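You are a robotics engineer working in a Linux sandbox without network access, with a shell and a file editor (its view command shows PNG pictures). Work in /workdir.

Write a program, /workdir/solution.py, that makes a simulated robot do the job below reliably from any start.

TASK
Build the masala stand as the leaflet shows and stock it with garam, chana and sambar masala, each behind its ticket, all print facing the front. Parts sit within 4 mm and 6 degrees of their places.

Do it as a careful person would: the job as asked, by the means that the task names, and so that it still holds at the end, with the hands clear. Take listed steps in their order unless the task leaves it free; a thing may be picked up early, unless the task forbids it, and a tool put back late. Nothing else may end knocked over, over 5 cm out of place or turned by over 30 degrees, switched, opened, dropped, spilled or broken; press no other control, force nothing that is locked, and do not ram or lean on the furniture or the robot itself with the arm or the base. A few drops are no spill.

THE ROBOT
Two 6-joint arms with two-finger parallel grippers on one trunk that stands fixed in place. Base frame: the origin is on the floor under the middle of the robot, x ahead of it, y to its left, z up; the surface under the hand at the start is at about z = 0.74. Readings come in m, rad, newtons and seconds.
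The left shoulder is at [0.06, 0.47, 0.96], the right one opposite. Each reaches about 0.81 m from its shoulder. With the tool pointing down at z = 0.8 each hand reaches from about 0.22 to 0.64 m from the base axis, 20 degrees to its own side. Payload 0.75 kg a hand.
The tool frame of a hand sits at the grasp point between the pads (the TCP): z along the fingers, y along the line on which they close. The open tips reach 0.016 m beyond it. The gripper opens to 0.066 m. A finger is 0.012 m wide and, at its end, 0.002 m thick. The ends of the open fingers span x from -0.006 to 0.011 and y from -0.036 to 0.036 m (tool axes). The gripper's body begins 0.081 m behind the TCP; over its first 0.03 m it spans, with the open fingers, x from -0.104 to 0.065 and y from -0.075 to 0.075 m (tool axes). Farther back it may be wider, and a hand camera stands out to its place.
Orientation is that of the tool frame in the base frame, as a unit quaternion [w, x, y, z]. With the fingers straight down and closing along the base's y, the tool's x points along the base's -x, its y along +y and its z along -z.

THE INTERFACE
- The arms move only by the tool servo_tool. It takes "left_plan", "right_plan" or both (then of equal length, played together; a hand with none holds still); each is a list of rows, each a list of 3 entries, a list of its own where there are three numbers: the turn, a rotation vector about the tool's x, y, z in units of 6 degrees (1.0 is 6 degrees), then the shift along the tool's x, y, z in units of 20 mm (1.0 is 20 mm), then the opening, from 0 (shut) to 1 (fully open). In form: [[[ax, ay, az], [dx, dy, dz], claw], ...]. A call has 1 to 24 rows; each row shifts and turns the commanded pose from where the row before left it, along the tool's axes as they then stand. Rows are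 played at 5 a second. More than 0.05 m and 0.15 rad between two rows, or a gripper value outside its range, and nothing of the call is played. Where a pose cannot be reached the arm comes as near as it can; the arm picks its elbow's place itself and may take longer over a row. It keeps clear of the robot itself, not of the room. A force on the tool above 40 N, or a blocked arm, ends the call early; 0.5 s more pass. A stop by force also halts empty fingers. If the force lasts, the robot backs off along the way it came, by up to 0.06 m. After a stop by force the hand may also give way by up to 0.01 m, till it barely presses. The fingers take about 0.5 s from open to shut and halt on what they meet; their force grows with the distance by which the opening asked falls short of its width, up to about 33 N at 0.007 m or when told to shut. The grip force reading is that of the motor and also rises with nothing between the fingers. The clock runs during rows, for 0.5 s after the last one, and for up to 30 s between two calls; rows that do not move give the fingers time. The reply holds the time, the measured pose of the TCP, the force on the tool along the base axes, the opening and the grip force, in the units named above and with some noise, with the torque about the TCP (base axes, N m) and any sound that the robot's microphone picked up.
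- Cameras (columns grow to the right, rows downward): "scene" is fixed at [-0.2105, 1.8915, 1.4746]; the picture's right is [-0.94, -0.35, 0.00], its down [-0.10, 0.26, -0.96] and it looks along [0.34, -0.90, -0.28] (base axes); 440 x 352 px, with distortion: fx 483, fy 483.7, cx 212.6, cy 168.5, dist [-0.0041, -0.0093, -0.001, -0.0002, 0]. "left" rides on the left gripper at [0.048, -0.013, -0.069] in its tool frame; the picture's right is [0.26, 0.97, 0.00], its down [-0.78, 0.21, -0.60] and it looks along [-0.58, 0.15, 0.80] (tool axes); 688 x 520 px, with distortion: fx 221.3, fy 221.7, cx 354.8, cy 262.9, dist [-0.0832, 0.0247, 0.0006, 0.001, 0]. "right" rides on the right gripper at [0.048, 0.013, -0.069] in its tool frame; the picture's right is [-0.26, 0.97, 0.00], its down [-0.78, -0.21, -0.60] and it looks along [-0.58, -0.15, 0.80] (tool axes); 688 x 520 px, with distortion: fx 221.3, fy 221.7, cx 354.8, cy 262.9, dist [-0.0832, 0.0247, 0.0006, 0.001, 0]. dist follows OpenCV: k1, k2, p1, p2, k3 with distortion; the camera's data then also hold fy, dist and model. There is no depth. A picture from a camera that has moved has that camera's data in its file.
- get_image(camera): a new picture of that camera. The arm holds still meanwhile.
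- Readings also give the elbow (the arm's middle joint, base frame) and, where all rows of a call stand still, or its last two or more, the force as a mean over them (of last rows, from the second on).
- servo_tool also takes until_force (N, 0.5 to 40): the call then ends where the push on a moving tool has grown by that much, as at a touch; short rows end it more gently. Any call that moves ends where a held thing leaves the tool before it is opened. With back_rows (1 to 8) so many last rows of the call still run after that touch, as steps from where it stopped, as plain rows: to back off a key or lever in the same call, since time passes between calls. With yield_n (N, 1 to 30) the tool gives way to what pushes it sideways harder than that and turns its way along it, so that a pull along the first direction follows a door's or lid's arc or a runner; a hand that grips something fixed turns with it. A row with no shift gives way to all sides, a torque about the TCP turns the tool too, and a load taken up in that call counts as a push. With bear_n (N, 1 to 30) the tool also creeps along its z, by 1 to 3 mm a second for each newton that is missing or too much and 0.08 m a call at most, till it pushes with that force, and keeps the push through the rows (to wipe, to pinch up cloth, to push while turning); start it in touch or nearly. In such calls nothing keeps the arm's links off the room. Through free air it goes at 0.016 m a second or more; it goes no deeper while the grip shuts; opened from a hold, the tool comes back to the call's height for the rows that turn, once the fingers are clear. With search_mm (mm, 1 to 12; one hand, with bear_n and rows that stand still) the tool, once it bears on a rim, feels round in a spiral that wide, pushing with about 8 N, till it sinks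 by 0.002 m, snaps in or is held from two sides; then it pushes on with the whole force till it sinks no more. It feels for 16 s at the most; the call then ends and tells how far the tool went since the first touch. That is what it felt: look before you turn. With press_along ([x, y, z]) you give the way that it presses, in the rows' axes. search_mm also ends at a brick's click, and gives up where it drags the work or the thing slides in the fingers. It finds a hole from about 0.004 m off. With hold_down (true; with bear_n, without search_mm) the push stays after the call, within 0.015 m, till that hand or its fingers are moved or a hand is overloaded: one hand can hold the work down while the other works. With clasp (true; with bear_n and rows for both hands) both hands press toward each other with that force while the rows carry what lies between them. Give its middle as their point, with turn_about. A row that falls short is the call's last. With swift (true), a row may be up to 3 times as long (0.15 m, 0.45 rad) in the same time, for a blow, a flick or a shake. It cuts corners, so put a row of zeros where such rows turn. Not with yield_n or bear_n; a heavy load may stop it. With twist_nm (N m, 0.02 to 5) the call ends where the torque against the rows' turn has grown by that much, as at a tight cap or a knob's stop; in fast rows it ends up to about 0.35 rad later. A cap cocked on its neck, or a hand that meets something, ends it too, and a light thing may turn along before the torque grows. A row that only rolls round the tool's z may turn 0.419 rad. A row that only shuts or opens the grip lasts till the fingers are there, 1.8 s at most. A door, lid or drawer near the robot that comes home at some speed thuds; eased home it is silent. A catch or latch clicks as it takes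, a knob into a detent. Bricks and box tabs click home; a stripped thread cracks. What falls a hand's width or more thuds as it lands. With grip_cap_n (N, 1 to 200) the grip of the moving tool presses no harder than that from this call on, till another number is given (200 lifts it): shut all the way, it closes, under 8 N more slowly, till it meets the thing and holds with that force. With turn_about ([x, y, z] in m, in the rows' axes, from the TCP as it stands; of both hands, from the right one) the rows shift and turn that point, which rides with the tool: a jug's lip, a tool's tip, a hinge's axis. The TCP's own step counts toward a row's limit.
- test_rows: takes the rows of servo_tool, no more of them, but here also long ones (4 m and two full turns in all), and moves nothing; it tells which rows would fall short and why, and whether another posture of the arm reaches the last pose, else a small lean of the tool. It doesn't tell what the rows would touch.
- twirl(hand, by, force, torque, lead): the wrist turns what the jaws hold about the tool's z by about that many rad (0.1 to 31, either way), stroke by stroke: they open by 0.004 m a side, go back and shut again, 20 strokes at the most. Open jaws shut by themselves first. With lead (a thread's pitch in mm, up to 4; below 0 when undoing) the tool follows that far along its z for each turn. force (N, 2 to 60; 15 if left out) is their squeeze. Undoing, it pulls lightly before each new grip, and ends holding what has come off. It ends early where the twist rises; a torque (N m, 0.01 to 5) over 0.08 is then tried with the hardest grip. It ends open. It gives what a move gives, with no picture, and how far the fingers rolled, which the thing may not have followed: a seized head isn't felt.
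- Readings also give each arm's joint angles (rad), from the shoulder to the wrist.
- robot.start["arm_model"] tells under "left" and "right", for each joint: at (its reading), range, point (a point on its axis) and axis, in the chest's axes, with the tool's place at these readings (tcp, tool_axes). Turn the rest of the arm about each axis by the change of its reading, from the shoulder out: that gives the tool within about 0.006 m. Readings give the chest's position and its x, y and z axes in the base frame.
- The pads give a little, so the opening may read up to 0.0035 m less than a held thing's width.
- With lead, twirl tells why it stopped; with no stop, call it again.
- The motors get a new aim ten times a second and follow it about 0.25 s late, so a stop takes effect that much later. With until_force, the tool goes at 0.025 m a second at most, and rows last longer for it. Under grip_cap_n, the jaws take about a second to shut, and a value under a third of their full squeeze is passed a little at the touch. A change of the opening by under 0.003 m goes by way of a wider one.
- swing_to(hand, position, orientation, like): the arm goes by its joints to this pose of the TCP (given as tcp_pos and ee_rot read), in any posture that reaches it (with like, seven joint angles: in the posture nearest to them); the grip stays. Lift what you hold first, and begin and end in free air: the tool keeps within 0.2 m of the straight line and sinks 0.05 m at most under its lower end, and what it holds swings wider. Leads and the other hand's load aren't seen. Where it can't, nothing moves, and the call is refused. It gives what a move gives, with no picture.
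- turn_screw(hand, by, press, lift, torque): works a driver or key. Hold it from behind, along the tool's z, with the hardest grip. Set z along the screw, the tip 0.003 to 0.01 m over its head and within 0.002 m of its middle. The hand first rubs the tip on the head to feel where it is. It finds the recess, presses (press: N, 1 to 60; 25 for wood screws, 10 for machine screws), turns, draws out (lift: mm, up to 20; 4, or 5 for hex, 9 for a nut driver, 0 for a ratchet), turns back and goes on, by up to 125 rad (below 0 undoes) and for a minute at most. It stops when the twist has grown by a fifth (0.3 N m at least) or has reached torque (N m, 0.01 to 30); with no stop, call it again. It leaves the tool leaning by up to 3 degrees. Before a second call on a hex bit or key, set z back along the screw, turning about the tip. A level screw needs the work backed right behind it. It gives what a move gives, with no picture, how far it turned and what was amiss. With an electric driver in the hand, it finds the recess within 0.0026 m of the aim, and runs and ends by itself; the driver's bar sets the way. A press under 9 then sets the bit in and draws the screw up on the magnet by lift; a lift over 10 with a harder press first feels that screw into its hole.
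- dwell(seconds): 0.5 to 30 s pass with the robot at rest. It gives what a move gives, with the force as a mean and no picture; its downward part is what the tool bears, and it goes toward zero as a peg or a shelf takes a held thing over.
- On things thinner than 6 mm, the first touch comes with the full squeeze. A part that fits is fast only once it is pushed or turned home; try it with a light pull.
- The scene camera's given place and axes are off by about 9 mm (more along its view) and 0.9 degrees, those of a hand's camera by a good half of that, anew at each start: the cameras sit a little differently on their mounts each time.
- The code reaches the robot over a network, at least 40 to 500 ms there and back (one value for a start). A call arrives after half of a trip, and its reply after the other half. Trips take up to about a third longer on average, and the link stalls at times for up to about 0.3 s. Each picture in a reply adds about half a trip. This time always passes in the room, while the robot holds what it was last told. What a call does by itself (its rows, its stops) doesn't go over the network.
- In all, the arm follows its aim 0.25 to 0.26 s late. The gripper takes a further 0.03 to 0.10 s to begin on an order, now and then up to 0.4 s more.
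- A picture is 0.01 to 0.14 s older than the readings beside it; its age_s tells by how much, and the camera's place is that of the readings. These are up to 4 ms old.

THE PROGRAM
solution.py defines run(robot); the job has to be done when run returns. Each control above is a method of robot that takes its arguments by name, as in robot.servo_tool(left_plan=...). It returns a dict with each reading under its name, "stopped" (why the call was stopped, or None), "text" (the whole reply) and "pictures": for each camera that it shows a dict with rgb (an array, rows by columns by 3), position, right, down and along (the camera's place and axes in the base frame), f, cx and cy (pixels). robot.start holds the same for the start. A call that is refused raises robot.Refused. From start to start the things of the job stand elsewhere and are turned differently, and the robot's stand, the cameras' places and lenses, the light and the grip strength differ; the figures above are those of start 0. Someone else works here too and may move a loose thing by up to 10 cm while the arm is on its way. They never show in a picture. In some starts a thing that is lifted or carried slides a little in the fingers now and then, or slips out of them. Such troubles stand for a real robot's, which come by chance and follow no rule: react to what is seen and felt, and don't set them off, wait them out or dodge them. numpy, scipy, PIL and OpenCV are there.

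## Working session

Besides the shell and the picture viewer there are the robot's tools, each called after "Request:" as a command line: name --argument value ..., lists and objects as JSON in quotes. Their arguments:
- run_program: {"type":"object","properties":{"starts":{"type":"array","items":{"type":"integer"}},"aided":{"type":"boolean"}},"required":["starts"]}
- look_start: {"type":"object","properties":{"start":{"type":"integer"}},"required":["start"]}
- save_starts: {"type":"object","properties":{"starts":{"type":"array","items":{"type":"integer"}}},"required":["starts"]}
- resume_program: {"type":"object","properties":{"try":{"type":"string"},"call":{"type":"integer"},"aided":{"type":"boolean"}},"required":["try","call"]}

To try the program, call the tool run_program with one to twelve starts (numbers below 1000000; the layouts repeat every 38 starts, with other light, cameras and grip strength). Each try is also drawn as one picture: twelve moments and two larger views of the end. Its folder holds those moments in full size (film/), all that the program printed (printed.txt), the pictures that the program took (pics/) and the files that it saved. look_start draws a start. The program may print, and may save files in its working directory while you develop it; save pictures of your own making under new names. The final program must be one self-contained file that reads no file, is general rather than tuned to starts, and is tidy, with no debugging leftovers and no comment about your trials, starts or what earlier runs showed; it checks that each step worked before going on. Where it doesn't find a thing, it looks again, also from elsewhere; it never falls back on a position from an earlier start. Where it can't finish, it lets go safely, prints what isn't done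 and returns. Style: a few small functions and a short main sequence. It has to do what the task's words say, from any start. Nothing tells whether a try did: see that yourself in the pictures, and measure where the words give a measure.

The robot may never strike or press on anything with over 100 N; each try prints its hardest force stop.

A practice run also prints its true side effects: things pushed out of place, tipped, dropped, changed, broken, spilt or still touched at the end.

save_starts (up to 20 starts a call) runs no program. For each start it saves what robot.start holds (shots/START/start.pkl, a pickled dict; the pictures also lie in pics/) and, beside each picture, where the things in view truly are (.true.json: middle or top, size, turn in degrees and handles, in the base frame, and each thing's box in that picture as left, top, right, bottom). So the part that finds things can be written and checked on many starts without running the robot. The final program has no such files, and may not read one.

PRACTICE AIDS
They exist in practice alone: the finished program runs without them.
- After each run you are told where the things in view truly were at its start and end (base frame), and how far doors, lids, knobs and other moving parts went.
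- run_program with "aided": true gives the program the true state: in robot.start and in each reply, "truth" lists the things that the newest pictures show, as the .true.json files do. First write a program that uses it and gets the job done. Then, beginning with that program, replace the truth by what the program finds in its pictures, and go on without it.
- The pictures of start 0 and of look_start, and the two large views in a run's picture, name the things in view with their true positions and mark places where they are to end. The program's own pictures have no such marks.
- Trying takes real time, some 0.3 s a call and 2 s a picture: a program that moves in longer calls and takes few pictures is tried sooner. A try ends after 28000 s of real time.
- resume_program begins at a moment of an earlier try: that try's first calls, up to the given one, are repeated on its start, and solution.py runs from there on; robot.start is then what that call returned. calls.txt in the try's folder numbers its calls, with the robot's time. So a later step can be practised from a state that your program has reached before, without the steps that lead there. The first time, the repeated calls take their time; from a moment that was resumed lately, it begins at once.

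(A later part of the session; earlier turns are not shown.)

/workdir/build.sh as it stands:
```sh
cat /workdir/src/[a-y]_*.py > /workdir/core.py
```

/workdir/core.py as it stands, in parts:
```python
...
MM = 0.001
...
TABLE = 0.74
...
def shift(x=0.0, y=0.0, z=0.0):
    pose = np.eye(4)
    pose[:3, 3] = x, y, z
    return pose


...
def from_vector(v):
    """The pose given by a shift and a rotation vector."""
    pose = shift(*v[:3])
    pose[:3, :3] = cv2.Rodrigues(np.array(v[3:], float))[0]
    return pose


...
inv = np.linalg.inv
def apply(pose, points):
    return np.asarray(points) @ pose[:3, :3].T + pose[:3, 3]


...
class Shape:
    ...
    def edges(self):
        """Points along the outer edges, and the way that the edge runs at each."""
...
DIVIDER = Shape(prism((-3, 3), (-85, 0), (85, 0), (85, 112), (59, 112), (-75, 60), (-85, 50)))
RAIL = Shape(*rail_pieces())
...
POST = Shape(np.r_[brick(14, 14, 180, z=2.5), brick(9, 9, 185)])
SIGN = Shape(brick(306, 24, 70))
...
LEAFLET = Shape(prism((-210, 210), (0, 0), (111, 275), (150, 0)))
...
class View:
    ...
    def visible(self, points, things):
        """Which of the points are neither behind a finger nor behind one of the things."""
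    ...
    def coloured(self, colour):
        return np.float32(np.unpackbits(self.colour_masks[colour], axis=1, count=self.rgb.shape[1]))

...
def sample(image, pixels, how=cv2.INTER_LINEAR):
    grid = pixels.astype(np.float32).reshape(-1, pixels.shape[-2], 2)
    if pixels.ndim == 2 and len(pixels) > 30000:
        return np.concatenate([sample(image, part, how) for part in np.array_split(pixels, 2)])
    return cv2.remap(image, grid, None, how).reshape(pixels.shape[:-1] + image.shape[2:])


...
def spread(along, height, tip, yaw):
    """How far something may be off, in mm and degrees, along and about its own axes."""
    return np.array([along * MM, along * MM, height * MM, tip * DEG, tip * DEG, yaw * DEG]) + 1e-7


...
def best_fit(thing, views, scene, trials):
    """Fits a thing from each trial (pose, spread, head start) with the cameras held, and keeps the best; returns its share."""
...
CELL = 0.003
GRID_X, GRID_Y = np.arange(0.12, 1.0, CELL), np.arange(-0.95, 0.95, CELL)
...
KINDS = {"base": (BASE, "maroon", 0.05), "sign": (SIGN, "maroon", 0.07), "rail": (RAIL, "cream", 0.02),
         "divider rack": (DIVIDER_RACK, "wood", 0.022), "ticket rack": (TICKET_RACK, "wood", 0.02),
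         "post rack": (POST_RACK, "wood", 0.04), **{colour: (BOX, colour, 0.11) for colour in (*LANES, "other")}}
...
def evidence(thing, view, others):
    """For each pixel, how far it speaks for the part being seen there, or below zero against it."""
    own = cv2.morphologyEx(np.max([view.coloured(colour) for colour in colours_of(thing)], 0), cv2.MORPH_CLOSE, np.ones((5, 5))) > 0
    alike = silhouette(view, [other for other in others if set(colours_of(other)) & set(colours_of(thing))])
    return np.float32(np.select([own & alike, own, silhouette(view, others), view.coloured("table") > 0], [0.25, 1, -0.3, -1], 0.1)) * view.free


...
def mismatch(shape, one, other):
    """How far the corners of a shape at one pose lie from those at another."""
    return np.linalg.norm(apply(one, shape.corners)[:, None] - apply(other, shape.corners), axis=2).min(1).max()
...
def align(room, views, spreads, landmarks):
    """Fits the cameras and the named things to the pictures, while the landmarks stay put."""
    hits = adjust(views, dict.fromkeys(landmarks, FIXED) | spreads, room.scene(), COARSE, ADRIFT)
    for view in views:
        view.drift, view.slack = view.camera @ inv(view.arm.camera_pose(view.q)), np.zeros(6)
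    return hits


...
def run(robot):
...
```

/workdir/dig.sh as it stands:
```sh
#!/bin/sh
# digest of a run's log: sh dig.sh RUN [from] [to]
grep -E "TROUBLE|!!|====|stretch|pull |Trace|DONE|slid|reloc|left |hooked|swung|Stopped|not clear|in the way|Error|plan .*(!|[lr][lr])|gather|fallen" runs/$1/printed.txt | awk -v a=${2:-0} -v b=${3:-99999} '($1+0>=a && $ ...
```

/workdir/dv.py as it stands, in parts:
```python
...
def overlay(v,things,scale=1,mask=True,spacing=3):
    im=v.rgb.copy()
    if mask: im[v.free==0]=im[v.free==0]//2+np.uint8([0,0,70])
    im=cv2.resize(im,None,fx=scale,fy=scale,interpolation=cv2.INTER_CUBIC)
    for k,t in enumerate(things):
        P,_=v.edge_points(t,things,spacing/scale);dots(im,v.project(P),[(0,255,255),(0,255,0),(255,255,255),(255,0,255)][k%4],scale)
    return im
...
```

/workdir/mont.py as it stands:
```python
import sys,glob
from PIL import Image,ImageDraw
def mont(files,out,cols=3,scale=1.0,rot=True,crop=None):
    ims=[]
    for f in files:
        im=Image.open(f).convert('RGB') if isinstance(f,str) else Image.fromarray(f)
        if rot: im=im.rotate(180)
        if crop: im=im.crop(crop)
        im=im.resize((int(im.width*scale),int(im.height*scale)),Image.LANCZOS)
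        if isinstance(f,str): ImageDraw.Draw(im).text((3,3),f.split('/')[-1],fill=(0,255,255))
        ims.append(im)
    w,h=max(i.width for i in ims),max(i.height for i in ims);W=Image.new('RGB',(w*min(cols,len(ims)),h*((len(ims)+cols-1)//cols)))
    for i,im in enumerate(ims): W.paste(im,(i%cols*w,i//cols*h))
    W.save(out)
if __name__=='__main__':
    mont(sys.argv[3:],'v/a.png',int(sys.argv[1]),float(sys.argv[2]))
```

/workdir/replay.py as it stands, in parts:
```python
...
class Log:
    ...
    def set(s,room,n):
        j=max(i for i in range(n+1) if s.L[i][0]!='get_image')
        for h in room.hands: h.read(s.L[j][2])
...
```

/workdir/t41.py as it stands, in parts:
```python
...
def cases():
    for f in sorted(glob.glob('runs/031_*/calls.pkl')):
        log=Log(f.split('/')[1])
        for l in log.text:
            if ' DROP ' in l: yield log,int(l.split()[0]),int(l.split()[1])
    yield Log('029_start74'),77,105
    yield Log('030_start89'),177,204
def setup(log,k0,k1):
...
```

```bash
cd /workdir; cat replay.py; cat t31.py; cat fake.py; sed -n 1,200p solution.py
```

```text
"""pictures and readings of a logged run, by call number"""
import sys,glob,json,os,re,pickle; sys.path.insert(0,'/workdir')
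from core import *
import core,devrun
from PIL import Image
class Log:
    def __init__(s,run):
        s.run=run;s.L=pickle.load(open(f'/workdir/runs/{run}/calls.pkl','rb'));s.text=open(f'/workdir/runs/{run}/printed.txt').read().split('\n')
        files=[f for f in sorted(glob.glob(f'/workdir/runs/{run}/pics/*.json'),key=lambda f:int(os.path.basename(f).split('_')[0])) if 'true' not in f and '/000_' not in f]
        s.files=dict(zip([i for i,l in enumerate(s.L) if l[0]=='get_image'],files))
    def pic(s,n):
        d=json.load(open(s.files[n]));d['rgb']=np.array(Image.open(s.files[n][:-4]+'png').convert('RGB'));return d
    def room(s,k):
        class U(pickle.Unpickler):
            def persistent_load(s,k): return getattr(core,k)
        r=U(open(f'/workdir/runs/{s.run}/k{k}.pkl','rb')).load()
        return r[0] if isinstance(r,tuple) else r['room'] if isinstance(r,dict) else r
    def set(s,room,n):
        j=max(i for i in range(n+1) if s.L[i][0]!='get_image')
        for h in room.hands: h.read(s.L[j][2])
    def view(s,room,n):
        h=room.hands[s.L[n][1]['camera']=='right'];j=max(i for i in range(n+1) if s.L[i][0]!='get_image');h.read(s.L[j][2])
        v=View(h,s.pic(n),h.width);h.q,v.drift=v.q,h.drift;v.place();h.view=v;return v
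    def truth(s,n): return next(r['truth'] for _,_,r in s.L[n::-1] if r.get('truth'))
    def gauge(s):
        """true -> own frame"""
        k=min(int(os.path.basename(f)[1:-4]) for f in glob.glob(f'/workdir/runs/{s.run}/k*.pkl'));room=s.room(k)
        P=np.array([t['centre'][:2] for t in s.L[0][2]['truth']]);A=np.array([t.pose[:2,3] for t in room.things]);D=np.linalg.norm(P[:,None]-A,axis=2);Q=A[D.argmin(1)];P,Q=P[D.min(1)<.015],Q[D.min(1)<.015]
        p,q=P-P.mean(0),Q-Q.mean(0);a=np.arctan2((p[:,0]*q[:,1]-p[:,1]*q[:,0]).sum(),(p*q).sum())
        return planar(*Q.mean(0),a,0)@shift(*-P.mean(0))
"""whole job on a kinematic fake: real planning and routes, no pictures"""
from dv import *
import core,sys,traceback
from fake import Fake
ROUTE=Hand.route;STOP='stop' in sys.argv
def go(s,verbose=False):
    room=planroom(s);robot=room.hands[0].robot;out=[];t0=time.time()
    pic=robot.start['pictures']
    for h in room.hands: h.view=View(h,pic[h.name],.066)
    def NOTE(what,chain=None,seat=None,**k):
        w=what.split()
        if verbose: print(what,seat and seat.name,f'{time.time()-t0:.0f}',flush=True)
        if w[0]=='plan' and not any(h.held for h in room.hands): out.append(('' if SEAT[0]==' '.join(x for x in w[2:] if x in SEAT[0].split()) else w[2]+':')+''.join(x for x in w[3:] if x!='ticket')+(f'({w[1]})' if float(w[1])>12 else ''))
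        if w[0] in('TROUBLE','swung','in','gather'): out.append('['+what+']')
        if w[0]=='stretch': out.append(w[1])
        if w[0]=='witness' and float(w[1])<1.2: out.append('w'+w[1])
        if seat:
            if seat.name!=SEAT[0] and seat.name in('rail','post','sign','divider') or SEAT[0]=='rail': out.append('|'+seat.name[0].upper())
            SEAT[0]=seat.name
    SEAT=[''];core.NOTE=NOTE
    for n in('observe','check_place','find_again','second_guess'): setattr(core,n,lambda *a,**k:None)
    def follow(h,path,free=True,**k):
        assert all(np.isfinite(q).all() for q in path)
        h.q=path[-1];h.order=h.forward(h.q)
    Hand.follow=follow
    def route(h,goal,obs):
        try:
            t=time.time();r=ROUTE(h,goal,obs)
            if time.time()-t>2.5: out.append(f'<{time.time()-t:.0f}s,{len(r)}>')
            return r
        except Trouble:
            load=h.held and (h.held.shape,h.held.local)
            nr=lambda q:{t.name:round(g*1e3) for t,g in sorted(obs.near(h.solids(q,h.width,load),.025),key=lambda x:-x[1])}
            if len(SEEN)<3: SEEN.append(1);print('  noway',SEAT[0],[f.name for f in traceback.extract_stack()[-6:-1]],h.name,h.held and h.held.name,(h.pose[:3,3]).round(2).tolist(),h.q.round(2).tolist(),nr(h.q),'->',h.true_pose(goal)[:3,3].round(2).tolist(),goal.round(2).tolist(),nr(goal),'other',room.other(h).pose[:3,3].round(2).tolist(),flush=True)
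            if STOP: raise KeyError
            raise
    Hand.route=route;SEEN=[]
    def grip(h,o,sq=0): h.opening=o;h.width=o or .02
    Hand.grip=grip
    def take(h,t,sq):
        h.width=thickness(t.shape)
        if not isinstance(t.carrier,Hand): t.rested=t.carrier,t.local
        t.put(t.pose,h);h.held=t
    core.take=take
    core.check_seated=lambda room,seat,t:t.put(seat.goal(room.base,t.pose),room.base)
    try:
        persist(room,place_base);gather(room);build(room);withdraw(room)
    except (Trouble,KeyError) as e: out.append('FAILED')
    print(s,*[k+(f'x{n}' if (n:=len(list(g)))>1 and k[0]=='[' else (' '+k)*(n-1)) for k,g in itertools.groupby(out)],f'{time.time()-t0:.0f}s',flush=True)
    return room
if __name__=='__main__':
    for s in [a for a in sys.argv[1:] if a!='stop']:
        try: go(int(s.strip('v')),'v' in s)
        except Exception: traceback.print_exc(limit=-2);break
from dv import *
class Fake:
    class Refused(Exception): pass
    def __init__(s,start=0):
        s.start=pickle.load(open(f'/workdir/shots/{start}/start.pkl','rb'));s.T={};s.w={'left':.066,'right':.066};s.rows=0
        for h in s.w:
            T=shift(*s.start[h+'_tcp_pos']);T[:3,:3]=Rotation.from_quat(np.roll(s.start[h+'_ee_rot'],-1)).as_matrix();s.T[h]=T
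    def servo_tool(s,**k):
        for h in s.w:
            for a,d,g in k.get(h+'_plan',[]):
                assert np.linalg.norm(a)*6*DEG<=.15 and np.linalg.norm(d)*.02<=.05 and 0<=g<=1
                s.T[h]=s.T[h]@from_vector(np.r_[np.array(d)*.02,np.array(a)*6*DEG]);s.w[h]=g*.066;s.rows+=1
        r={'stopped':None}
        for h in s.w: r.update({h+'_tcp_pos':s.T[h][:3,3],h+'_ee_rot':np.roll(Rotation.from_matrix(s.T[h][:3,:3]).as_quat(),1),h+'_grip_width':s.w[h],h+'_wrist_force':[0,0,0]})
        return r
if __name__=='__main__':
    r=Fake();room=Room(r)
    for h in room.hands[::-1]: room.travel(h,room.stance(h,*WALL_VIEW))
    for h in room.hands:
        for st in SURVEY:
            q=room.stance(h,*st);t=time.time();n=r.rows;room.travel(h,q);print(h.name,h.within_limits(q),q.round(2).tolist(),r.rows-n,round(time.time()-t,2))
    Hand.look=lambda s:print(s.name,s.pose[:3,3].round(2).tolist(),s.q.round(2).tolist(),r.rows)
    for p in ((.55,0,.78),(.72,-.24,.78)):
      for h in room.hands: base_views(room,h,np.array(p))
import sys; sys.path.insert(0,'/workdir')
import core,resource
from core import *
from devrun import *
def trial(room,robot,things,mode):
    best=cheapest(plan(room,t,[Station(room,t,t.pose)]) for t in things)
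    if not best.chain: print('no plan',things[0].name);return
    (hand,grasp),thing=best.chain[0],best.thing
    try:
        pick(room,hand,thing,best.source,grasp)
        d=(hand.shoulder-hand.pose[:3,3])*(1,1,0);d/=np.linalg.norm(d);d=turn(2,np.random.uniform(-1.5,1.5))[:3,:3]@d
        if mode==1:
            path=[hand.solve(inv(hand.drift)@shift(*(d*.012+(0,0,.016))*k)@hand.pose) for k in range(1,6)]
            poses=[hand.order]+[hand.forward(hand.order_for(q)) for q in path];steps=[to_vector(inv(a)@b) for a,b in zip(poses,poses[1:])]
            hand.opening=thickness(thing.shape)+.006
            rows=[[(s[3:]/(6*DEG)).tolist(),(s[:3]/.02).tolist(),hand.opening/FULL_WIDTH] for s in steps]
            thing.put(thing.pose,None);hand.held=None
            hand.read(robot.servo_tool(**{hand.name+'_plan':rows}));hand.order=poses[-1]
        else:
            thing.put(thing.pose,None);hand.held=None;hand.grip(thickness(thing.shape)+.004)
    except Trouble as t:
        print(len(robot.log)-1,'TROUBLE',t,flush=True)
        if 'slipped' not in str(t): return
        mode='real'
    hand.grip(min(FULL_WIDTH,thickness(thing.shape)+.024));hand.glide(hand.pose@BACK_OFF)
    k=len(robot.log)-1;thing.name+='?';keep(room,f'd{k}');room.things.remove(thing)
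    place=thing.pose[:3,3]*(1,1,0)+(0,0,TABLE+.02)
    views=[v for h in room.hands for v in views_of(room,h,place)]
    print(k,len(robot.log)-1,'DROP',thing.name,mode,(thing.pose[:3,3]*1e3).round(),flush=True)
def run(robot):
    robot=Rec(robot);room=Room(robot);watch(room,False)
    try:
        persist(room,survey)
        ends=[t for t in room.things if t.shape is TICKET and abs(t.local[1,3])>.02]
        for things in ([ends[0]],room.named(*LANES),room.named('divider'),room.named('post'),room.named(np.random.choice(['sign','sign','rail'])),[ends[1]]):
            try: trial(room,robot,things,np.random.randint(2))
            except Trouble as t: print('TROUBLE',t)
    except Exception: traceback.print_exc(file=sys.stdout)
    robot.save();print('RSS',resource.getrusage(0).ru_maxrss//1024,'cpu',time.process_time())
    print(' '*2500)
```

```bash
cd /workdir; cat > src/f_trace.py <<'E'
# ---------------------------------------------------------------- finding a part that has fallen

LOOSE = spread(3, 3, 3, 3)
PART_COLOURS = {DIVIDER: ["wood"], POST: ["cream"], RAIL: ["cream"], SIGN: ["maroon", "chana"]}
QUARTER_TURNS = Rotation.create_group("O")


def colours_of(thing):
    return PART_COLOURS.get(thing.shape) or [KINDS[thing.name][1] if thing.name in KINDS else thing.name.split()[0]]


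def silhouette(view, things):
    mask = np.zeros(view.free.shape, np.uint8)
    for corners in (apply(inv(view.camera) @ thing.pose, piece) for thing in things for piece in thing.shape.pieces):
        if corners[:, 2].min() > 0.02:
            cv2.fillConvexPoly(mask, cv2.convexHull(view.pixels(corners).round().astype(np.int32)), 1)
    return cv2.dilate(mask, np.ones((3, 3))) > 0


def evidence(thing, view, others):
    """For each pixel, how far it speaks for the part being seen there, or below zero against it."""
    own = cv2.morphologyEx(np.max([view.coloured(colour) for colour in colours_of(thing)], 0), cv2.MORPH_CLOSE, np.ones((5, 5))) > 0
    alike = silhouette(view, [other for other in others if set(colours_of(other)) & set(colours_of(thing))])
    return np.float32(np.select([own & alike, own, silhouette(view, others), view.coloured("table") > 0], [0.1, 1, -0.3, -1], 0.2)) * view.free


def relief(things, hollow):
    """A map of the height of all that stands on the table, with the hollow that a part has come out of."""
    chart = np.full((len(GRID_X), len(GRID_Y)), TABLE, np.float32)
    pieces = sorted((apply(thing.pose, piece) for thing in things for piece in thing.shape.pieces), key=lambda piece: piece[:, 2].max())
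    for piece, height in [(piece, piece[:, 2].max()) for piece in pieces] + [(hollow, hollow[:, 2].min())]:
        cv2.fillConvexPoly(chart, cv2.convexHull(((piece[:, 1::-1] - (GRID_Y[0], GRID_X[0])) / CELL).round().astype(np.int32)), height)
    return cv2.erode(chart, np.ones((3, 3)))


class Search:
    """Rates many poses of a convex part at once, by its colour and its edges in the pictures. Poses are given by the part's middle."""

    def __init__(self, thing, views, others):
        self.shape, self.middle = thing.shape, thing.shape.high * (0, 0, 0.5)
        hull = ConvexHull(thing.shape.corners - self.middle)
        triangles = hull.points[hull.simplices]
        areas = np.linalg.norm(np.cross(triangles[:, 1] - triangles[:, 0], triangles[:, 2] - triangles[:, 0]), axis=1)
        chosen = np.searchsorted(areas.cumsum() / areas.sum(), (np.arange(160) + 0.5) / 160)
        self.skin = (np.random.dirichlet((1, 1, 1), len(chosen))[..., None] * triangles[chosen]).sum(1)
        points, ways = thing.shape.edges
        self.edges, self.ways = (values[::len(points) // 70] for values in (points - self.middle, ways))
        self.planes, self.skin_planes = hull.equations, hull.equations[chosen]
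        self.borders = np.abs(self.planes[:, :3] @ self.edges.T + self.planes[:, 3:]) < 0.01 * MM
        self.feet = np.r_[hull.points, self.edges]
        self.sights = [(view, evidence(thing, view, others), view.edge_distance) for view in views]
        self.ground = relief(others, apply(thing.home, thing.shape.corners))

    def settle(self, places, turns):
        """Lets the part down at each place till it touches something."""
        feet = places[:, None] + self.feet @ turns.inv().as_matrix()
        ground = sample(self.ground, (feet[..., 1::-1] - (GRID_Y[0], GRID_X[0])) / CELL, cv2.INTER_NEAREST).clip(TABLE)
        return places + np.outer((ground - feet[..., 2]).max(1), (0, 0, 1))

    def merit(self, places, turns):
        back, covered, edged, count = np.float32(turns.inv().as_matrix()), 0, 0, 20
        for view, colour, distance in self.sights:
            axes, ray = back @ np.float32(view.camera[:3, :3]), np.float32(places - view.camera[:3, 3])
            project = lambda points: view.pixels(np.float32(points) @ axes + (ray @ np.float32(view.camera[:3, :3]))[:, None])
            eye = np.c_[-(back @ ray[..., None])[..., 0], np.ones(len(ray))] / np.linalg.norm(ray, axis=1, keepdims=True)
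            covered += ((eye @ self.skin_planes.T).clip(0) * sample(colour, project(self.skin))).mean(1)
            pixels = project(self.edges)
            along = project(self.edges + 0.002 * self.ways) - pixels
            way = np.round(np.arctan2(along[..., 1], along[..., 0]) / np.pi * 8).astype(int) % 8
            u, v = np.moveaxis(pixels.round().astype(int).clip(0, np.subtract(colour.shape[::-1], 1)), -1, 0)
            weight = ((eye @ self.planes.T > 0) @ self.borders) * view.free[v, u] * np.linalg.norm(along, axis=2)
            edged += (weight * (1 - np.minimum(distance[way, v, u] / 12, 1))).sum(1)
            count += weight.sum(1)
        return 4 * covered / len(self.sights) + edged / count

    def likeliest(self, poses, count=8):
        """The best poses, no two alike, that many random tries climb to from about these ones."""
        starts = np.array(poses)[np.random.randint(len(poses), size=12000)] @ shift(*self.middle)
        size = np.random.rand(len(starts), 1) ** 0.7
        places = starts[:, :3, 3] + 0.16 * size ** 2 * np.random.uniform(-1, 1, (len(starts), 3))
        turns = Rotation.from_rotvec(size * np.random.randn(len(starts), 3) * (0, 0, 0.8)) * Rotation.from_matrix(starts[:, :3, :3])
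        turns[::2] = Rotation.from_rotvec(np.outer(np.random.rand(len(starts) // 2), (0, 0, 7))) * QUARTER_TURNS[np.random.randint(24, size=len(starts) // 2)]
        places = self.settle(places, turns)
        merits, levers = self.merit(places, turns), np.sqrt((self.skin ** 2).sum(1).mean() - (self.skin ** 2).mean(0)) * 2
        for k, size in enumerate(np.geomspace(0.02, 0.001, 240)):
            keep = np.argsort(-merits)[:int(400 * 0.5 ** (k / 80))]
            places, turns, merits = places[keep], turns[keep], merits[keep]
            steps = size * np.random.randn(2, len(keep), 3) * (np.random.rand(2, len(keep), 3) < 0.4)
            new_turns = turns * Rotation.from_rotvec(steps[1] / levers)
            new_places = self.settle(places + turns.apply(steps[0]), new_turns)
            better = np.flatnonzero((new_merits := self.merit(new_places, new_turns)) > merits)
            places[better], merits[better], turns[better] = new_places[better], new_merits[better], new_turns[better]
        kept = []
        for k in np.argsort(-merits):
            pose = from_vector(np.r_[places[k], turns[k].as_rotvec()]) @ shift(*-self.middle)
            if len(kept) < count and all(mismatch(self.shape, pose, other) > 0.005 for _, other in kept):
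                kept.append((merits[k], pose))
        return kept


def mismatch(shape, one, other):
    """How far the corners of a shape at one pose lie from those at another."""
    return np.linalg.norm(apply(one, shape.corners)[:, None] - apply(other, shape.corners), axis=2).min(1).max()


E
sh build.sh
cat > t42.py <<'E'
from t41 import *
import time
sel=sys.argv[1:];m=0
for i,(log,k0,k1) in enumerate(cases()):
    if sel[0] in('even','odd') and i%2!=(sel[0]=='odd'): continue
    if sel[0] not in('even','odd') and f'{log.run[9:]}:{k0}' not in sel: continue
    room,thing,views,t=setup(log,k0,k1);t0=time.time()
    others=[o for o in room.things if o is not thing and o.shape is not LEAFLET]
    align(room,views,{},others)
    c,l=thing.rested;thing.home=c.pose@l if c else l
    S=Search(thing,views,others);t1=time.time()
    P=S.likeliest([thing.pose,thing.home]);t2=time.time();out=[]
    for m,p in P:
        fit=best_fit(thing,views,room.things,[(p,LOOSE,0)]);c=apply(thing.pose,(thing.shape.low+thing.shape.high)/2)
        out.append(f'{m:.2f}/{fit:.2f}/'+(f'{np.linalg.norm(c-t["centre"])*1e3:.0f}' if t else '?')+f'/{np.degrees(np.arccos(abs(thing.pose[2,2]))):.0f}')
    print(f'{log.run[9:]}:{k0}',thing.name[-6:],t and t['tilt'],' '.join(out[:4]),f'{t1-t0:.0f}+{t2-t1:.0f}+{time.time()-t2:.0f}s',flush=True)
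E
export OMP_NUM_THREADS=1; (timeout 500 python t42.py 74:77 89:177 106:409 > o1.txt 2>&1 &  timeout 500 python t42.py 119:82 77:117 119:205 124:80 > o2.txt 2>&1; wait); cat o1.txt o2.txt | cut -c1-200 | head -30
```

```text
106:409 ticket 90 1.62/0.89/1/88 1.54/0.85/2/86 3+5+0s
74:77 sign 62 0.92/0.57/6/70 0.92/0.49/2/55 0.89/0.54/12/70 0.89/0.56/5/70 3+5+1s
89:177 ivider 10 0.99/0.91/1/10 3+5+0s
119:82 ticket 90 1.76/0.85/1/90 1.73/0.70/10/90 1.72/0.82/1/89 3+6+0s
119:205 post 4 0.87/0.82/1/4 2+4+0s
124:80 ticket 77 1.81/0.87/1/73 3+6+0s
77:117 sambar 90 0.49/0.33/24/89 0.48/0.32/24/89 0.47/0.35/22/89 0.46/0.32/23/89 2+5+0s
```

```bash
cd /workdir; cat > t43.py <<'E'
from t41 import *
import time
sel=sys.argv[1:];m=0
for i,(log,k0,k1) in enumerate(cases()):
    if f'{log.run[9:]}:{k0}' not in sel: continue
    room,thing,views,t=setup(log,k0,k1);t0=time.time()
    others=[o for o in room.things if o is not thing and o.shape is not LEAFLET]
    align(room,views,{},others)
    c,l=thing.rested;thing.home=c.pose@l if c else l
    P=Search(thing,views,others).likeliest([thing.pose,thing.home])
    best_fit(thing,views,room.things,[(p,LOOSE,m_) for m_,p in P])
    print(log.run,k0,len(views),t,thing.home[:3,3].tolist(),t['centre'].tolist())
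    vs=sorted(views,key=lambda v:np.linalg.norm(v.camera[:3,3]-t['centre'])+(not v.visible(t['centre'][None]+(0,0,.02),[])[0]))[:4]
    for v in vs:
        u=v.project(t['centre']).astype(int).clip(110,400)
        im=dv.overlay(v,room.things+[thing],2,False,6)
        cv2.imwrite(f'/tmp/p{m:02d}.png',im[2*u[1]-160:2*u[1]+160,2*u[0]-200:2*u[0]+200,::-1]);m+=1
E
export OMP_NUM_THREADS=1; rm -f /tmp/p*.png; python t43.py 74:77 77:117 2>&1 | cut -c1-430; python mont.py 4 1 /tmp/p*.png;  (timeout 570 python t42.py even > o1.txt 2>&1 &  timeout 570 python t42.py odd > o2.txt 2>&1; wait); cat o1.txt o2.txt | cut -c1-100 | sort -k2,2 | head -60
```

```text
031_start77 117 8 {'name': 'organic sambar masala box', 'centre': array([0.4, 0.4, 0.8]), 'size': [0.08, 0.038, 0.11], 'yaw': -77.0, 'tilt': 90, 'foot_top_z': [0.74, 0.778]} [0.42445911073560677, 0.4069534690208704, 0.740000000072572] [0.3658862566581167, 0.3969377138019346, 0.759]
029_start74 77 10 {'name': 'header sign', 'centre': array([ 0.4, -0.1,  0.8]), 'size': [0.306, 0.024, 0.07], 'yaw': -93.0, 'tilt': 62, 'foot_top_z': [0.74, 0.794]} [0.40429692796054517, -0.14440073229562994, 0.7400000000124575] [0.4310284064227768, -0.14643812969879552, 0.767]
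106:449 chana 0 1.19/0.88/0/0 3+5+0s
114:120 chana None 1.16/0.87/?/0 3+6+0s
118:121 chana None 1.05/0.95/?/0 2+5+0s
124:120 chana None 1.23/0.91/?/0 2+5+0s
125:118 chana 0 1.04/0.88/0/0 3+6+0s
119:122 garam None 1.22/0.83/?/0 3+5+0s
106:487 ivider 3 0.87/0.89/1/2 2+4+0s
114:159 ivider 0 0.95/0.93/0/0 2+4+0s
118:154 ivider 3 1.02/0.93/1/3 3+5+0s
119:164 ivider 0 0.89/0.91/1/0 3+6+0s
124:152 ivider 0 0.99/0.94/0/0 3+6+0s
125:155 ivider 5 0.89/0.87/1/5 0.88/0.87/1/6 2+5+0s
128:151 ivider 0 0.92/0.93/1/0 0.90/0.92/1/0 3+6+0s
77:150 ivider 0 0.93/0.90/0/0 2+5+0s
89:177 ivider 10 0.98/0.91/1/10 3+6+0s
106:520 post 0 0.77/0.76/3/0 2+5+0s
114:189 post 0 0.79/0.80/1/0 2+5+0s
118:193 post 0 0.68/0.81/1/0 3+6+0s
119:205 post 4 0.87/0.82/1/4 2+5+0s
124:193 post 4 0.85/0.78/1/3 2+5+0s
125:190 post 0 0.86/0.81/1/0 2+4+0s
128:191 post 0 0.93/0.78/1/0 2+5+0s
77:188 post 0 0.86/0.85/1/0 2+6+0s
119:236 rail 0 1.72/0.85/2/1 1.71/0.81/2/1 3+6+0s
128:224 rail 0 1.80/0.91/1/1 2+5+0s
77:226 rail 0 1.67/0.77/1/1 2+5+0s
128:120 sambar None 0.99/0.81/?/0 2+4+0s
77:117 sambar 90 0.54/0.35/27/88 0.54/0.34/24/88 0.54/0.30/26/89 0.53/0.38/24/89 2+5+0s
106:552 sign 0 1.38/0.88/0/0 3+6+0s
114:223 sign 0 1.43/0.92/0/1 3+6+0s
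118:233 sign 0 1.40/0.90/1/0 3+6+0s
124:224 sign 0 1.42/0.91/0/0 3+5+0s
125:222 sign 0 1.42/0.84/1/0 3+5+0s
74:77 sign 62 0.97/0.57/5/70 0.95/0.52/3/56 0.94/0.52/10/70 0.94/0.57/5/70 3+5+0s
106:409 ticket 90 1.57/0.89/1/88 3+6+0s
106:594 ticket 0 0.86/0.84/123/84 0.74/0.62/3/4 0.72/0.60/2/5 3+6+0s
114:264 ticket 0 0.81/0.75/1/3 0.81/0.76/1/2 2+6+0s
114:81 ticket 0 1.18/0.80/2/6 1.14/0.73/1/2 1.12/0.85/1/1 3+6+0s
118:273 ticket 0 0.72/0.72/1/1 2+5+0s
118:80 ticket 0 0.93/0.74/1/0 0.90/0.80/1/1 0.90/0.77/2/8 0.88/0.81/1/1 3+6+0s
119:275 ticket 3 0.75/0.74/3/5 2+6+0s
119:82 ticket 90 1.78/0.85/1/89 1.69/0.77/2/80 1.69/0.77/2/82 1.69/0.69/10/90 3+6+0s
124:262 ticket 0 0.80/0.78/1/2 0.79/0.80/1/2 3+6+0s
124:80 ticket 77 1.79/0.87/1/73 3+6+0s
125:264 ticket 2 0.67/0.62/3/7 2+5+0s
125:81 ticket 0 1.17/0.79/2/6 1.14/0.77/1/1 3+6+0s
128:262 ticket 90 1.89/0.88/2/89 2+6+0s
128:83 ticket 0 1.23/0.81/2/6 1.20/0.84/1/0 1.18/0.84/1/1 3+6+0s
77:265 ticket 90 2.02/0.91/0/89 3+6+0s
77:80 ticket 0 1.17/0.74/3/6 3+7+0s
```

View /workdir/v/a.png

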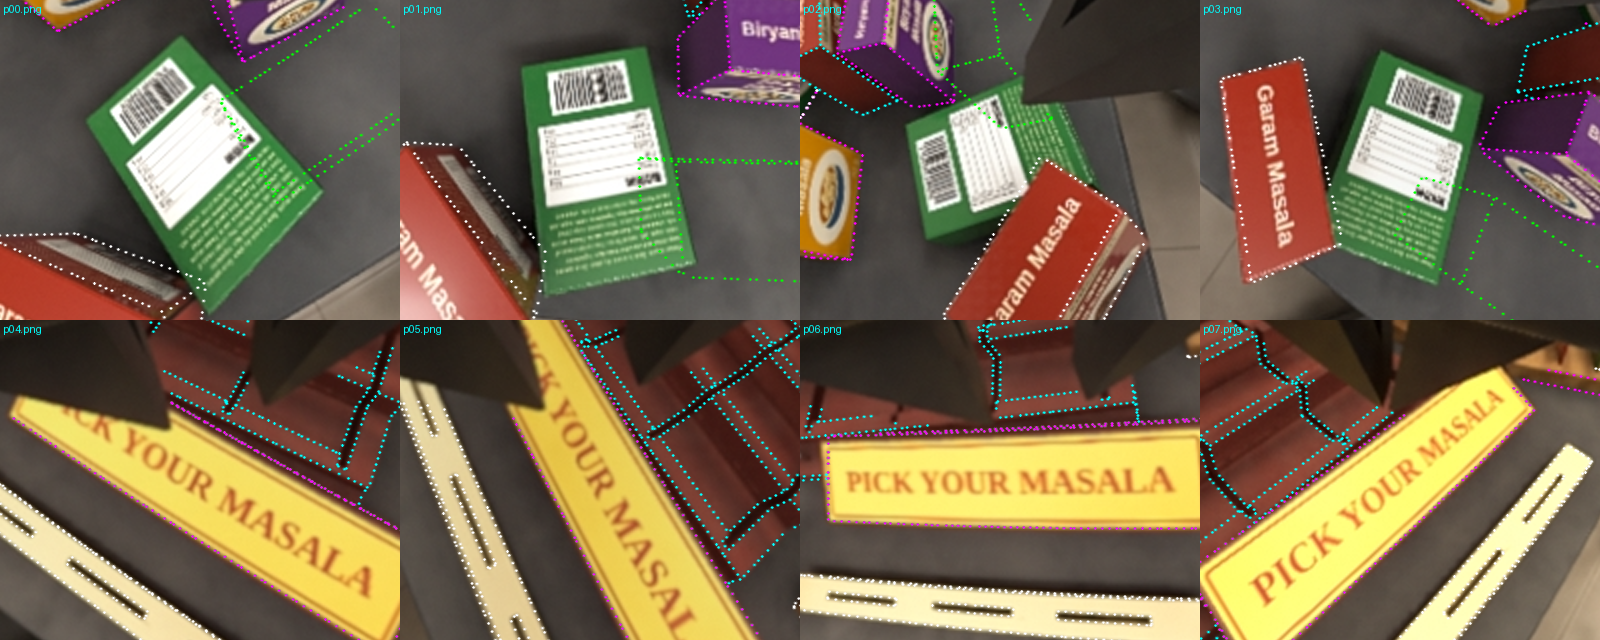

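```bash
cd /workdir; for s in 112 106 89; do echo "== $s"; sh dig.sh 030_start$s | head -42; done; cat t31_all.txt | cut -c1-170 | head -45
```

```text
== 112

     69 stretch 0.702
     69 pull right (-22, -83, 30, 14, 0) to [0.407, -0.095, -1.47] 0.577 ['sign', 'rail']
    169 relocated base True -6.7 -0.7 0.0 | 0.0 0.0 -0.6 
    169 stretch 0.582
    169 pull right (150.7, 2, 55, 18.6, 90) to [0.391, -0.061, -1.571] 0.566 ['chana']
    252 relocated base True -0.8 0.6 0.0 | 0.0 0.0 -0.2 
    252 stretch 0.566
    252 gather
    252 TROUBLE no way is found to bring the sambar 
    Stopped because no way is found to bring the sambar. Not in place: divider, divider, divider, divider, rail, g
    DONE
== 106

     98 TROUBLE not found on the table: other 
    198 TROUBLE not found on the table: other 
    264 stretch 0.691
    264 pull right (22, -24.5, 55, 13, 0) to [0.378, -0.047, -1.684] 0.551 ['sign', 'rail']
    366 relocated base True -2.4 -2.2 0.0 | 0.0 0.0 0.0 
    366 stretch 0.550
366 divider [-46. 2.] t=1293  => 402 0.84(-0.2,0.2,-0.0)
402 divider [46. 2.] t=1421  => 437 0.91(-0.2,0.6,-0.0)
437 divider [-138. 2.] t=1531 
    437 plan 6.7 divider rl (62,97,0,camdn) (35,86,60,camdn)
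    450 plan 6.2 divider rl (64,97,0,camdn) (35,86,60,camdn) => 491 0.71(-2.3,-0.4,0.0)
491 divider [138. 2.] t=1718  => 526 0.89(-0.4,0.4,0.0)
526 rail [ 0. -106.] t=1837 => 558 0.87(-0.1,-0.5,0.0)
558 garam ticket [ -92. -106.] => 587 0.77(-0.3,0.2,-0.0)
587 chana ticket [ 0. -106.]
    622 TROUBLE the chana ticket does not go in 
    645 TROUBLE the chana ticket does not go in 
    649 slid chana ticket 0.62 -0.5 -0.3 -0.0 | 0.8 2.3 1.3
    653 slid chana ticket 0.43 -0.2 -0.1 1.4 | 0.1 -0.9 0.2
    669 TROUBLE the chana ticket does not go in 
    669 TROUBLE no way is found to bring the chana ticket 
669 chana ticket [ 0. -106.]
669 chana ticket [ 0. -106.]
669 chana ticket [ 0. -106.]
669 chana ticket [ 0. -106.]
    Stopped because no way is found to bring the chana ticket. Not in place: chana ticket, sambar ticket, garam, c
    The right hand is not clear: no way is found to bring the chana ticket.
    DONE
== 89

     65 stretch 0.674
     65 pull left (-22, -83, 30, 14, 0) to [0.369, 0.038, -1.5] 0.554 ['sign', 'rail']
    164 relocated base True -1.9 -1.5 -0.0 | 0.0 0.0 0.0 
    164 stretch 0.548
164 divider [46. 2.] t=557 
    175 !!  7 (right hand): the held thing left the tool
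    175 TROUBLE the divider slipped out of the fingers 
    204 relocated divider rack True 0.6 -1.1 -0.0 | 0.0 0.0 0.2 
    211 TROUBLE the divider rack has shifted 
    216 TROUBLE the divider rack is not where it was 
    241 relocated divider rack False -0.0 0.0 0.0 | 0.0 0.0 0.0 
    241 TROUBLE the divider rack is not to be seen 
    268 relocated divider rack False -0.0 0.0 0.0 | 0.0 0.0 0.0 
    268 TROUBLE the divider rack is not to be seen 
    295 relocated divider rack False -0.0 0.0 0.0 | 0.0 0.0 0.0 
    295 TROUBLE the divider rack is not to be seen 
    322 relocated divider rack False -0.0 0.0 0.0 | 0.0 0.0 0.0 
    322 TROUBLE the divider rack is not to be seen 
    349 relocated divider rack False -0.0 0.0 0.0 | 0.0 0.0 0.0 
    349 TROUBLE the divider rack is not to be seen 
    376 relocated divider rack False -0.0 0.0 0.0 | 0.0 0.0 0.0 
    376 TROUBLE the divider rack is not to be seen 
    Stopped because the divider rack is not to be seen. Not in place: divider, divider, divider, divider, rail, ga
    DONE
0 0.721 r l r 0.554 |D r r rl r |R l |G r w0.48 r w0.59 r w0.40 l l l l r lr w0.96 r l lr |P r r w0.08 |S r 28s
1 0.721 l r 0.575 0.567 |D r r r rl |R r |S r w0.39 r w0.39 r w0.61 l l l l l l w0.97 lrl(12.7) <3s,51> l rl |P r rl w0.89 |S l 36s
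2 0.685 l r l 0.555 |D r rl rl rl |R rl |S r w0.61 r w0.67 rl w0.73 l l w1.08 l l l w1.09 l w1.03 l (inf) [swung] (inf) [swung] lrl w1.09 rl w0.88 |P r w0.60 rl w0.04 |S 
3 0.687 r l 0.547 |D r r r r |R l |G r w0.66 r w1.06 r w1.10 r lr l lr lr lr (inf) [swung] r lr lr |P r w0.54 r w0.17 |S r 44s
4 0.692 l r 0.554 |D r r r rl |R r |S r w0.55 r w0.71 r w0.61 l l l w1.03 l l w1.07 l w0.74 lr lrl rl w1.07 |P r rl w0.87 |S l 28s
5 0.734 l r 0.566 |D r r rl rl |R r |S r w0.56 r w0.47 r w0.73 l l w0.99 l l l rl lr lrl(12.9) (inf) [swung] l w1.01 |P r w0.66 rl w0.15 |S l 32s
6 0.683 r l 0.548 |D r r r r |R l |G r w0.49 r w0.51 r w0.41 l l l l w1.19 l l rl lr lr w1.19 |P r r w0.69 |S r 31s
7 0.677 l r 0.550 |D r r r r |R r |S r w0.63 r w1.00 r w1.06 l l l l l l l l rl |P rl w0.46 r |S l 24s
8 0.792 l r 0.551 |D rl r r r |R r |S r w0.66 r w1.12 r w1.06 l l l l l l l l rl |P rl w0.19 r |S l 24s
9 0.738 r l(27.8) r 0.548 |D rlr r r r |R l |G r w0.68 r r r l l r l r lr (inf) [swung] lr lr |P r w0.48 r w0.97 |S r 179s
10 0.685 r l 0.560 |D r r rl r |R l |C r w0.67 r w0.62 r w0.34 l l w1.15 l l w1.16 l l r lrl lr |P r r |S r 36s
11 0.715 r r 0.582 0.574 l 0.565 |D r rl r rl |R rlrl(20.9) |C r w0.56 r w0.56 rl w0.85 l r l l l l w1.12 (inf) [swung] l l l |P r w0.70 r |S r 59s
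12 0.688 l r 0.557 |D r r rl rl |R r |S r w0.36 r w0.62 l w0.24 l l w1.13 l l l w0.95 l w1.08 lr lrl(13.8) w1.16 rl w1.04 |P r rl |S l 32s
13 0.675 l r 0.555 |D r r r rl |R r |C r w0.94 r w0.46 r w0.69 l l l l l l w0.82 l (inf) [swung] lrl(12.3) rl |P r w0.80 rl |S l 33s
14 0.759 l r 0.554 |D rl rl r r |R r |S l w0.78 r w0.64 r w0.79 l l l l l l l (inf) [swung] l rl |P rl w0.08 r |S l 42s
15 0.690 r l 0.556 |D r r rl r |R l |C r w0.33 r w1.18 r w0.33 l l l l l w0.99 lr lrl(13.2) r lr |P r r w0.63 |S r 27s
16 0.703 r l 0.555 |D r r r r |R l |G r w0.48 r w0.66 r w0.49 l l l l l l l r (inf) [swung] lr w1.06 |P r r w0.70 |S r 41s
17 0.754 r l 0.581 |D rlr(13.0) rlr(12.8) rl r |R l |G rlrl(17.8) w0.94 rlrl(17.3) w0.74 rlr(12.7) w0.70 l l l r l l lr (inf) [swung] lr l |P r w0.25 r w1.13 |S r 78s
18 0.718 r l 0.556 |D rlr r r r |R l |G r w0.46 r w0.73 r w0.74 lr l l lr lr lr rlr (inf) [swung] lr lr |P r w0.00 r w0.24 |S r 38s
19 0.663 l r 0.551 |D r r rl rl |R r |S r w0.71 r w0.84 r w0.65 l l w1.10 l w1.13 l l l w1.01 l l rl |P r w1.15 rl w0.87 |S l 26s
20 0.815 r r 0.555 |D r r r r |R r |G r w0.58 r w0.86 r w1.14 lr r l lr lr lr (inf) [swung] rlr(12.2) (inf) [swung] r (inf) [swung] lr |P r w0.43 r w1.07 |S r 53s
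21 0.695 r l 0.552 |D r r rl r |R l |C r w0.35 r w0.52 r w0.46 l l l l l w1.06 l r l lr |P r r w0.42 |S r 48s
22 0.679 l r 0.556 |D r r rl rl |R r |S r w0.87 r w0.95 r!garam garam:r r w0.68 l l w1.09 l l l l w0.97 l l w1.09 l |P r w0.76 rl w0.62 |S l 41s
23 0.701 l r 0.555 |D r rl rl rl |R rl |S r w0.61 l w0.52 l w0.72 l l l w1.15 l l w0.92 l w0.84 lr l w0.88 rl w0.95 |P r rl w0.05 |S l 43s
24 0.685 r l 0.554 |D r r r r |R l |G r w0.49 r w0.45 r w0.27 r l l l l lr w0.71 l lrl(12.6) <4s,47> lr w1.11 |P r r w0.47 |S r 42s
25 0.746 r r 0.562 |D rlr(12.6) r r w1.16 r |R r |G r w0.80 r w1.11 r w1.11 r lr l lr lr lr rlr(12.8) lr (inf) [swung] lr |P r w0.18 r w0.16 |S r 44s
26 0.728 l r 0.532 |D rl rl r r |R rl |S l w0.85 r w0.81 r w1.03 l l l l l l l l rl |P rl w0.55 r |S l 38s
27 0.733 l r 0.559 |D rlr rl rl rl |R rl |G rl w0.96 rl w0.96 rl w0.97 l l l l l l rl l l |P r w0.47 r |S l 49s
28 0.731 r l 0.575 |D rlr rl r r |R l |G rl w0.92 rl w0.97 r w0.62 l l l r l l lr lr lr |P r w0.30 r w1.07 |S r 33s
29 0.711 l r 0.552 |D r r r rl |R r |S r w0.39 r w0.46 r w0.56 l l l l l r l l (inf) [swung] l |P r rl w0.98 |S l 27s
30 0.691 r l 0.553 |D r rl r r |R l |G r w0.44 r w0.56 r w0.54 l l l r l l l l lr w1.13 |P r r w0.07 |S r 30s
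31 0.765 r l 0.554 |D rlr(12.1) r r r |R l |G r w0.66 r w1.03 r w1.09 r l l lr lr l lr lr lr |P r w0.00 r w0.18 |S r 33s
32 0.700 l r 0.544 |D r r rl rl |R r |S r w0.43 r w1.00 r w0.68 l l w1.17 l w0.70 l l l w0.84 l l rl |P r rl |S l 25s
33 0.699 l r 0.559 |D r r r rl |R r |C r w0.51 r w0.60 r w0.89 l l l l l l w1.10 l l rl |P r rl w0.41 |S l 25s
34 0.720 l r 0.567 |D rlr(12.2) rl rl rl |R rl |G rl(14.7) w1.00 rl w0.85 rl w0.87 l l l l l l r l l |P r r |S l 46s
35 0.687 l r 0.548 |D r rl rl rl |R r |S r w0.90 l w0.54 l w0.48 l w1.18 l w0.75 l w0.67 l l w0.99 l w0.74 l l w1.15 rl w0.98 |P r rl w0.26 |S l 32s
36 0.701 r r 0.577 l 0.567 [gather] (inf) [TROUBLE no way is found to bring the sambar] (inf) [TROUBLE no way is found to bring the sambar] (inf) [TROUBLE no way is found
37 0.669 l r 0.555 |D r r rl rl |R r |S r w0.53 r w0.52 r w0.97 l l l w0.98 l l l w0.90 l l rl |P r rl w0.32 |S l 24s
```

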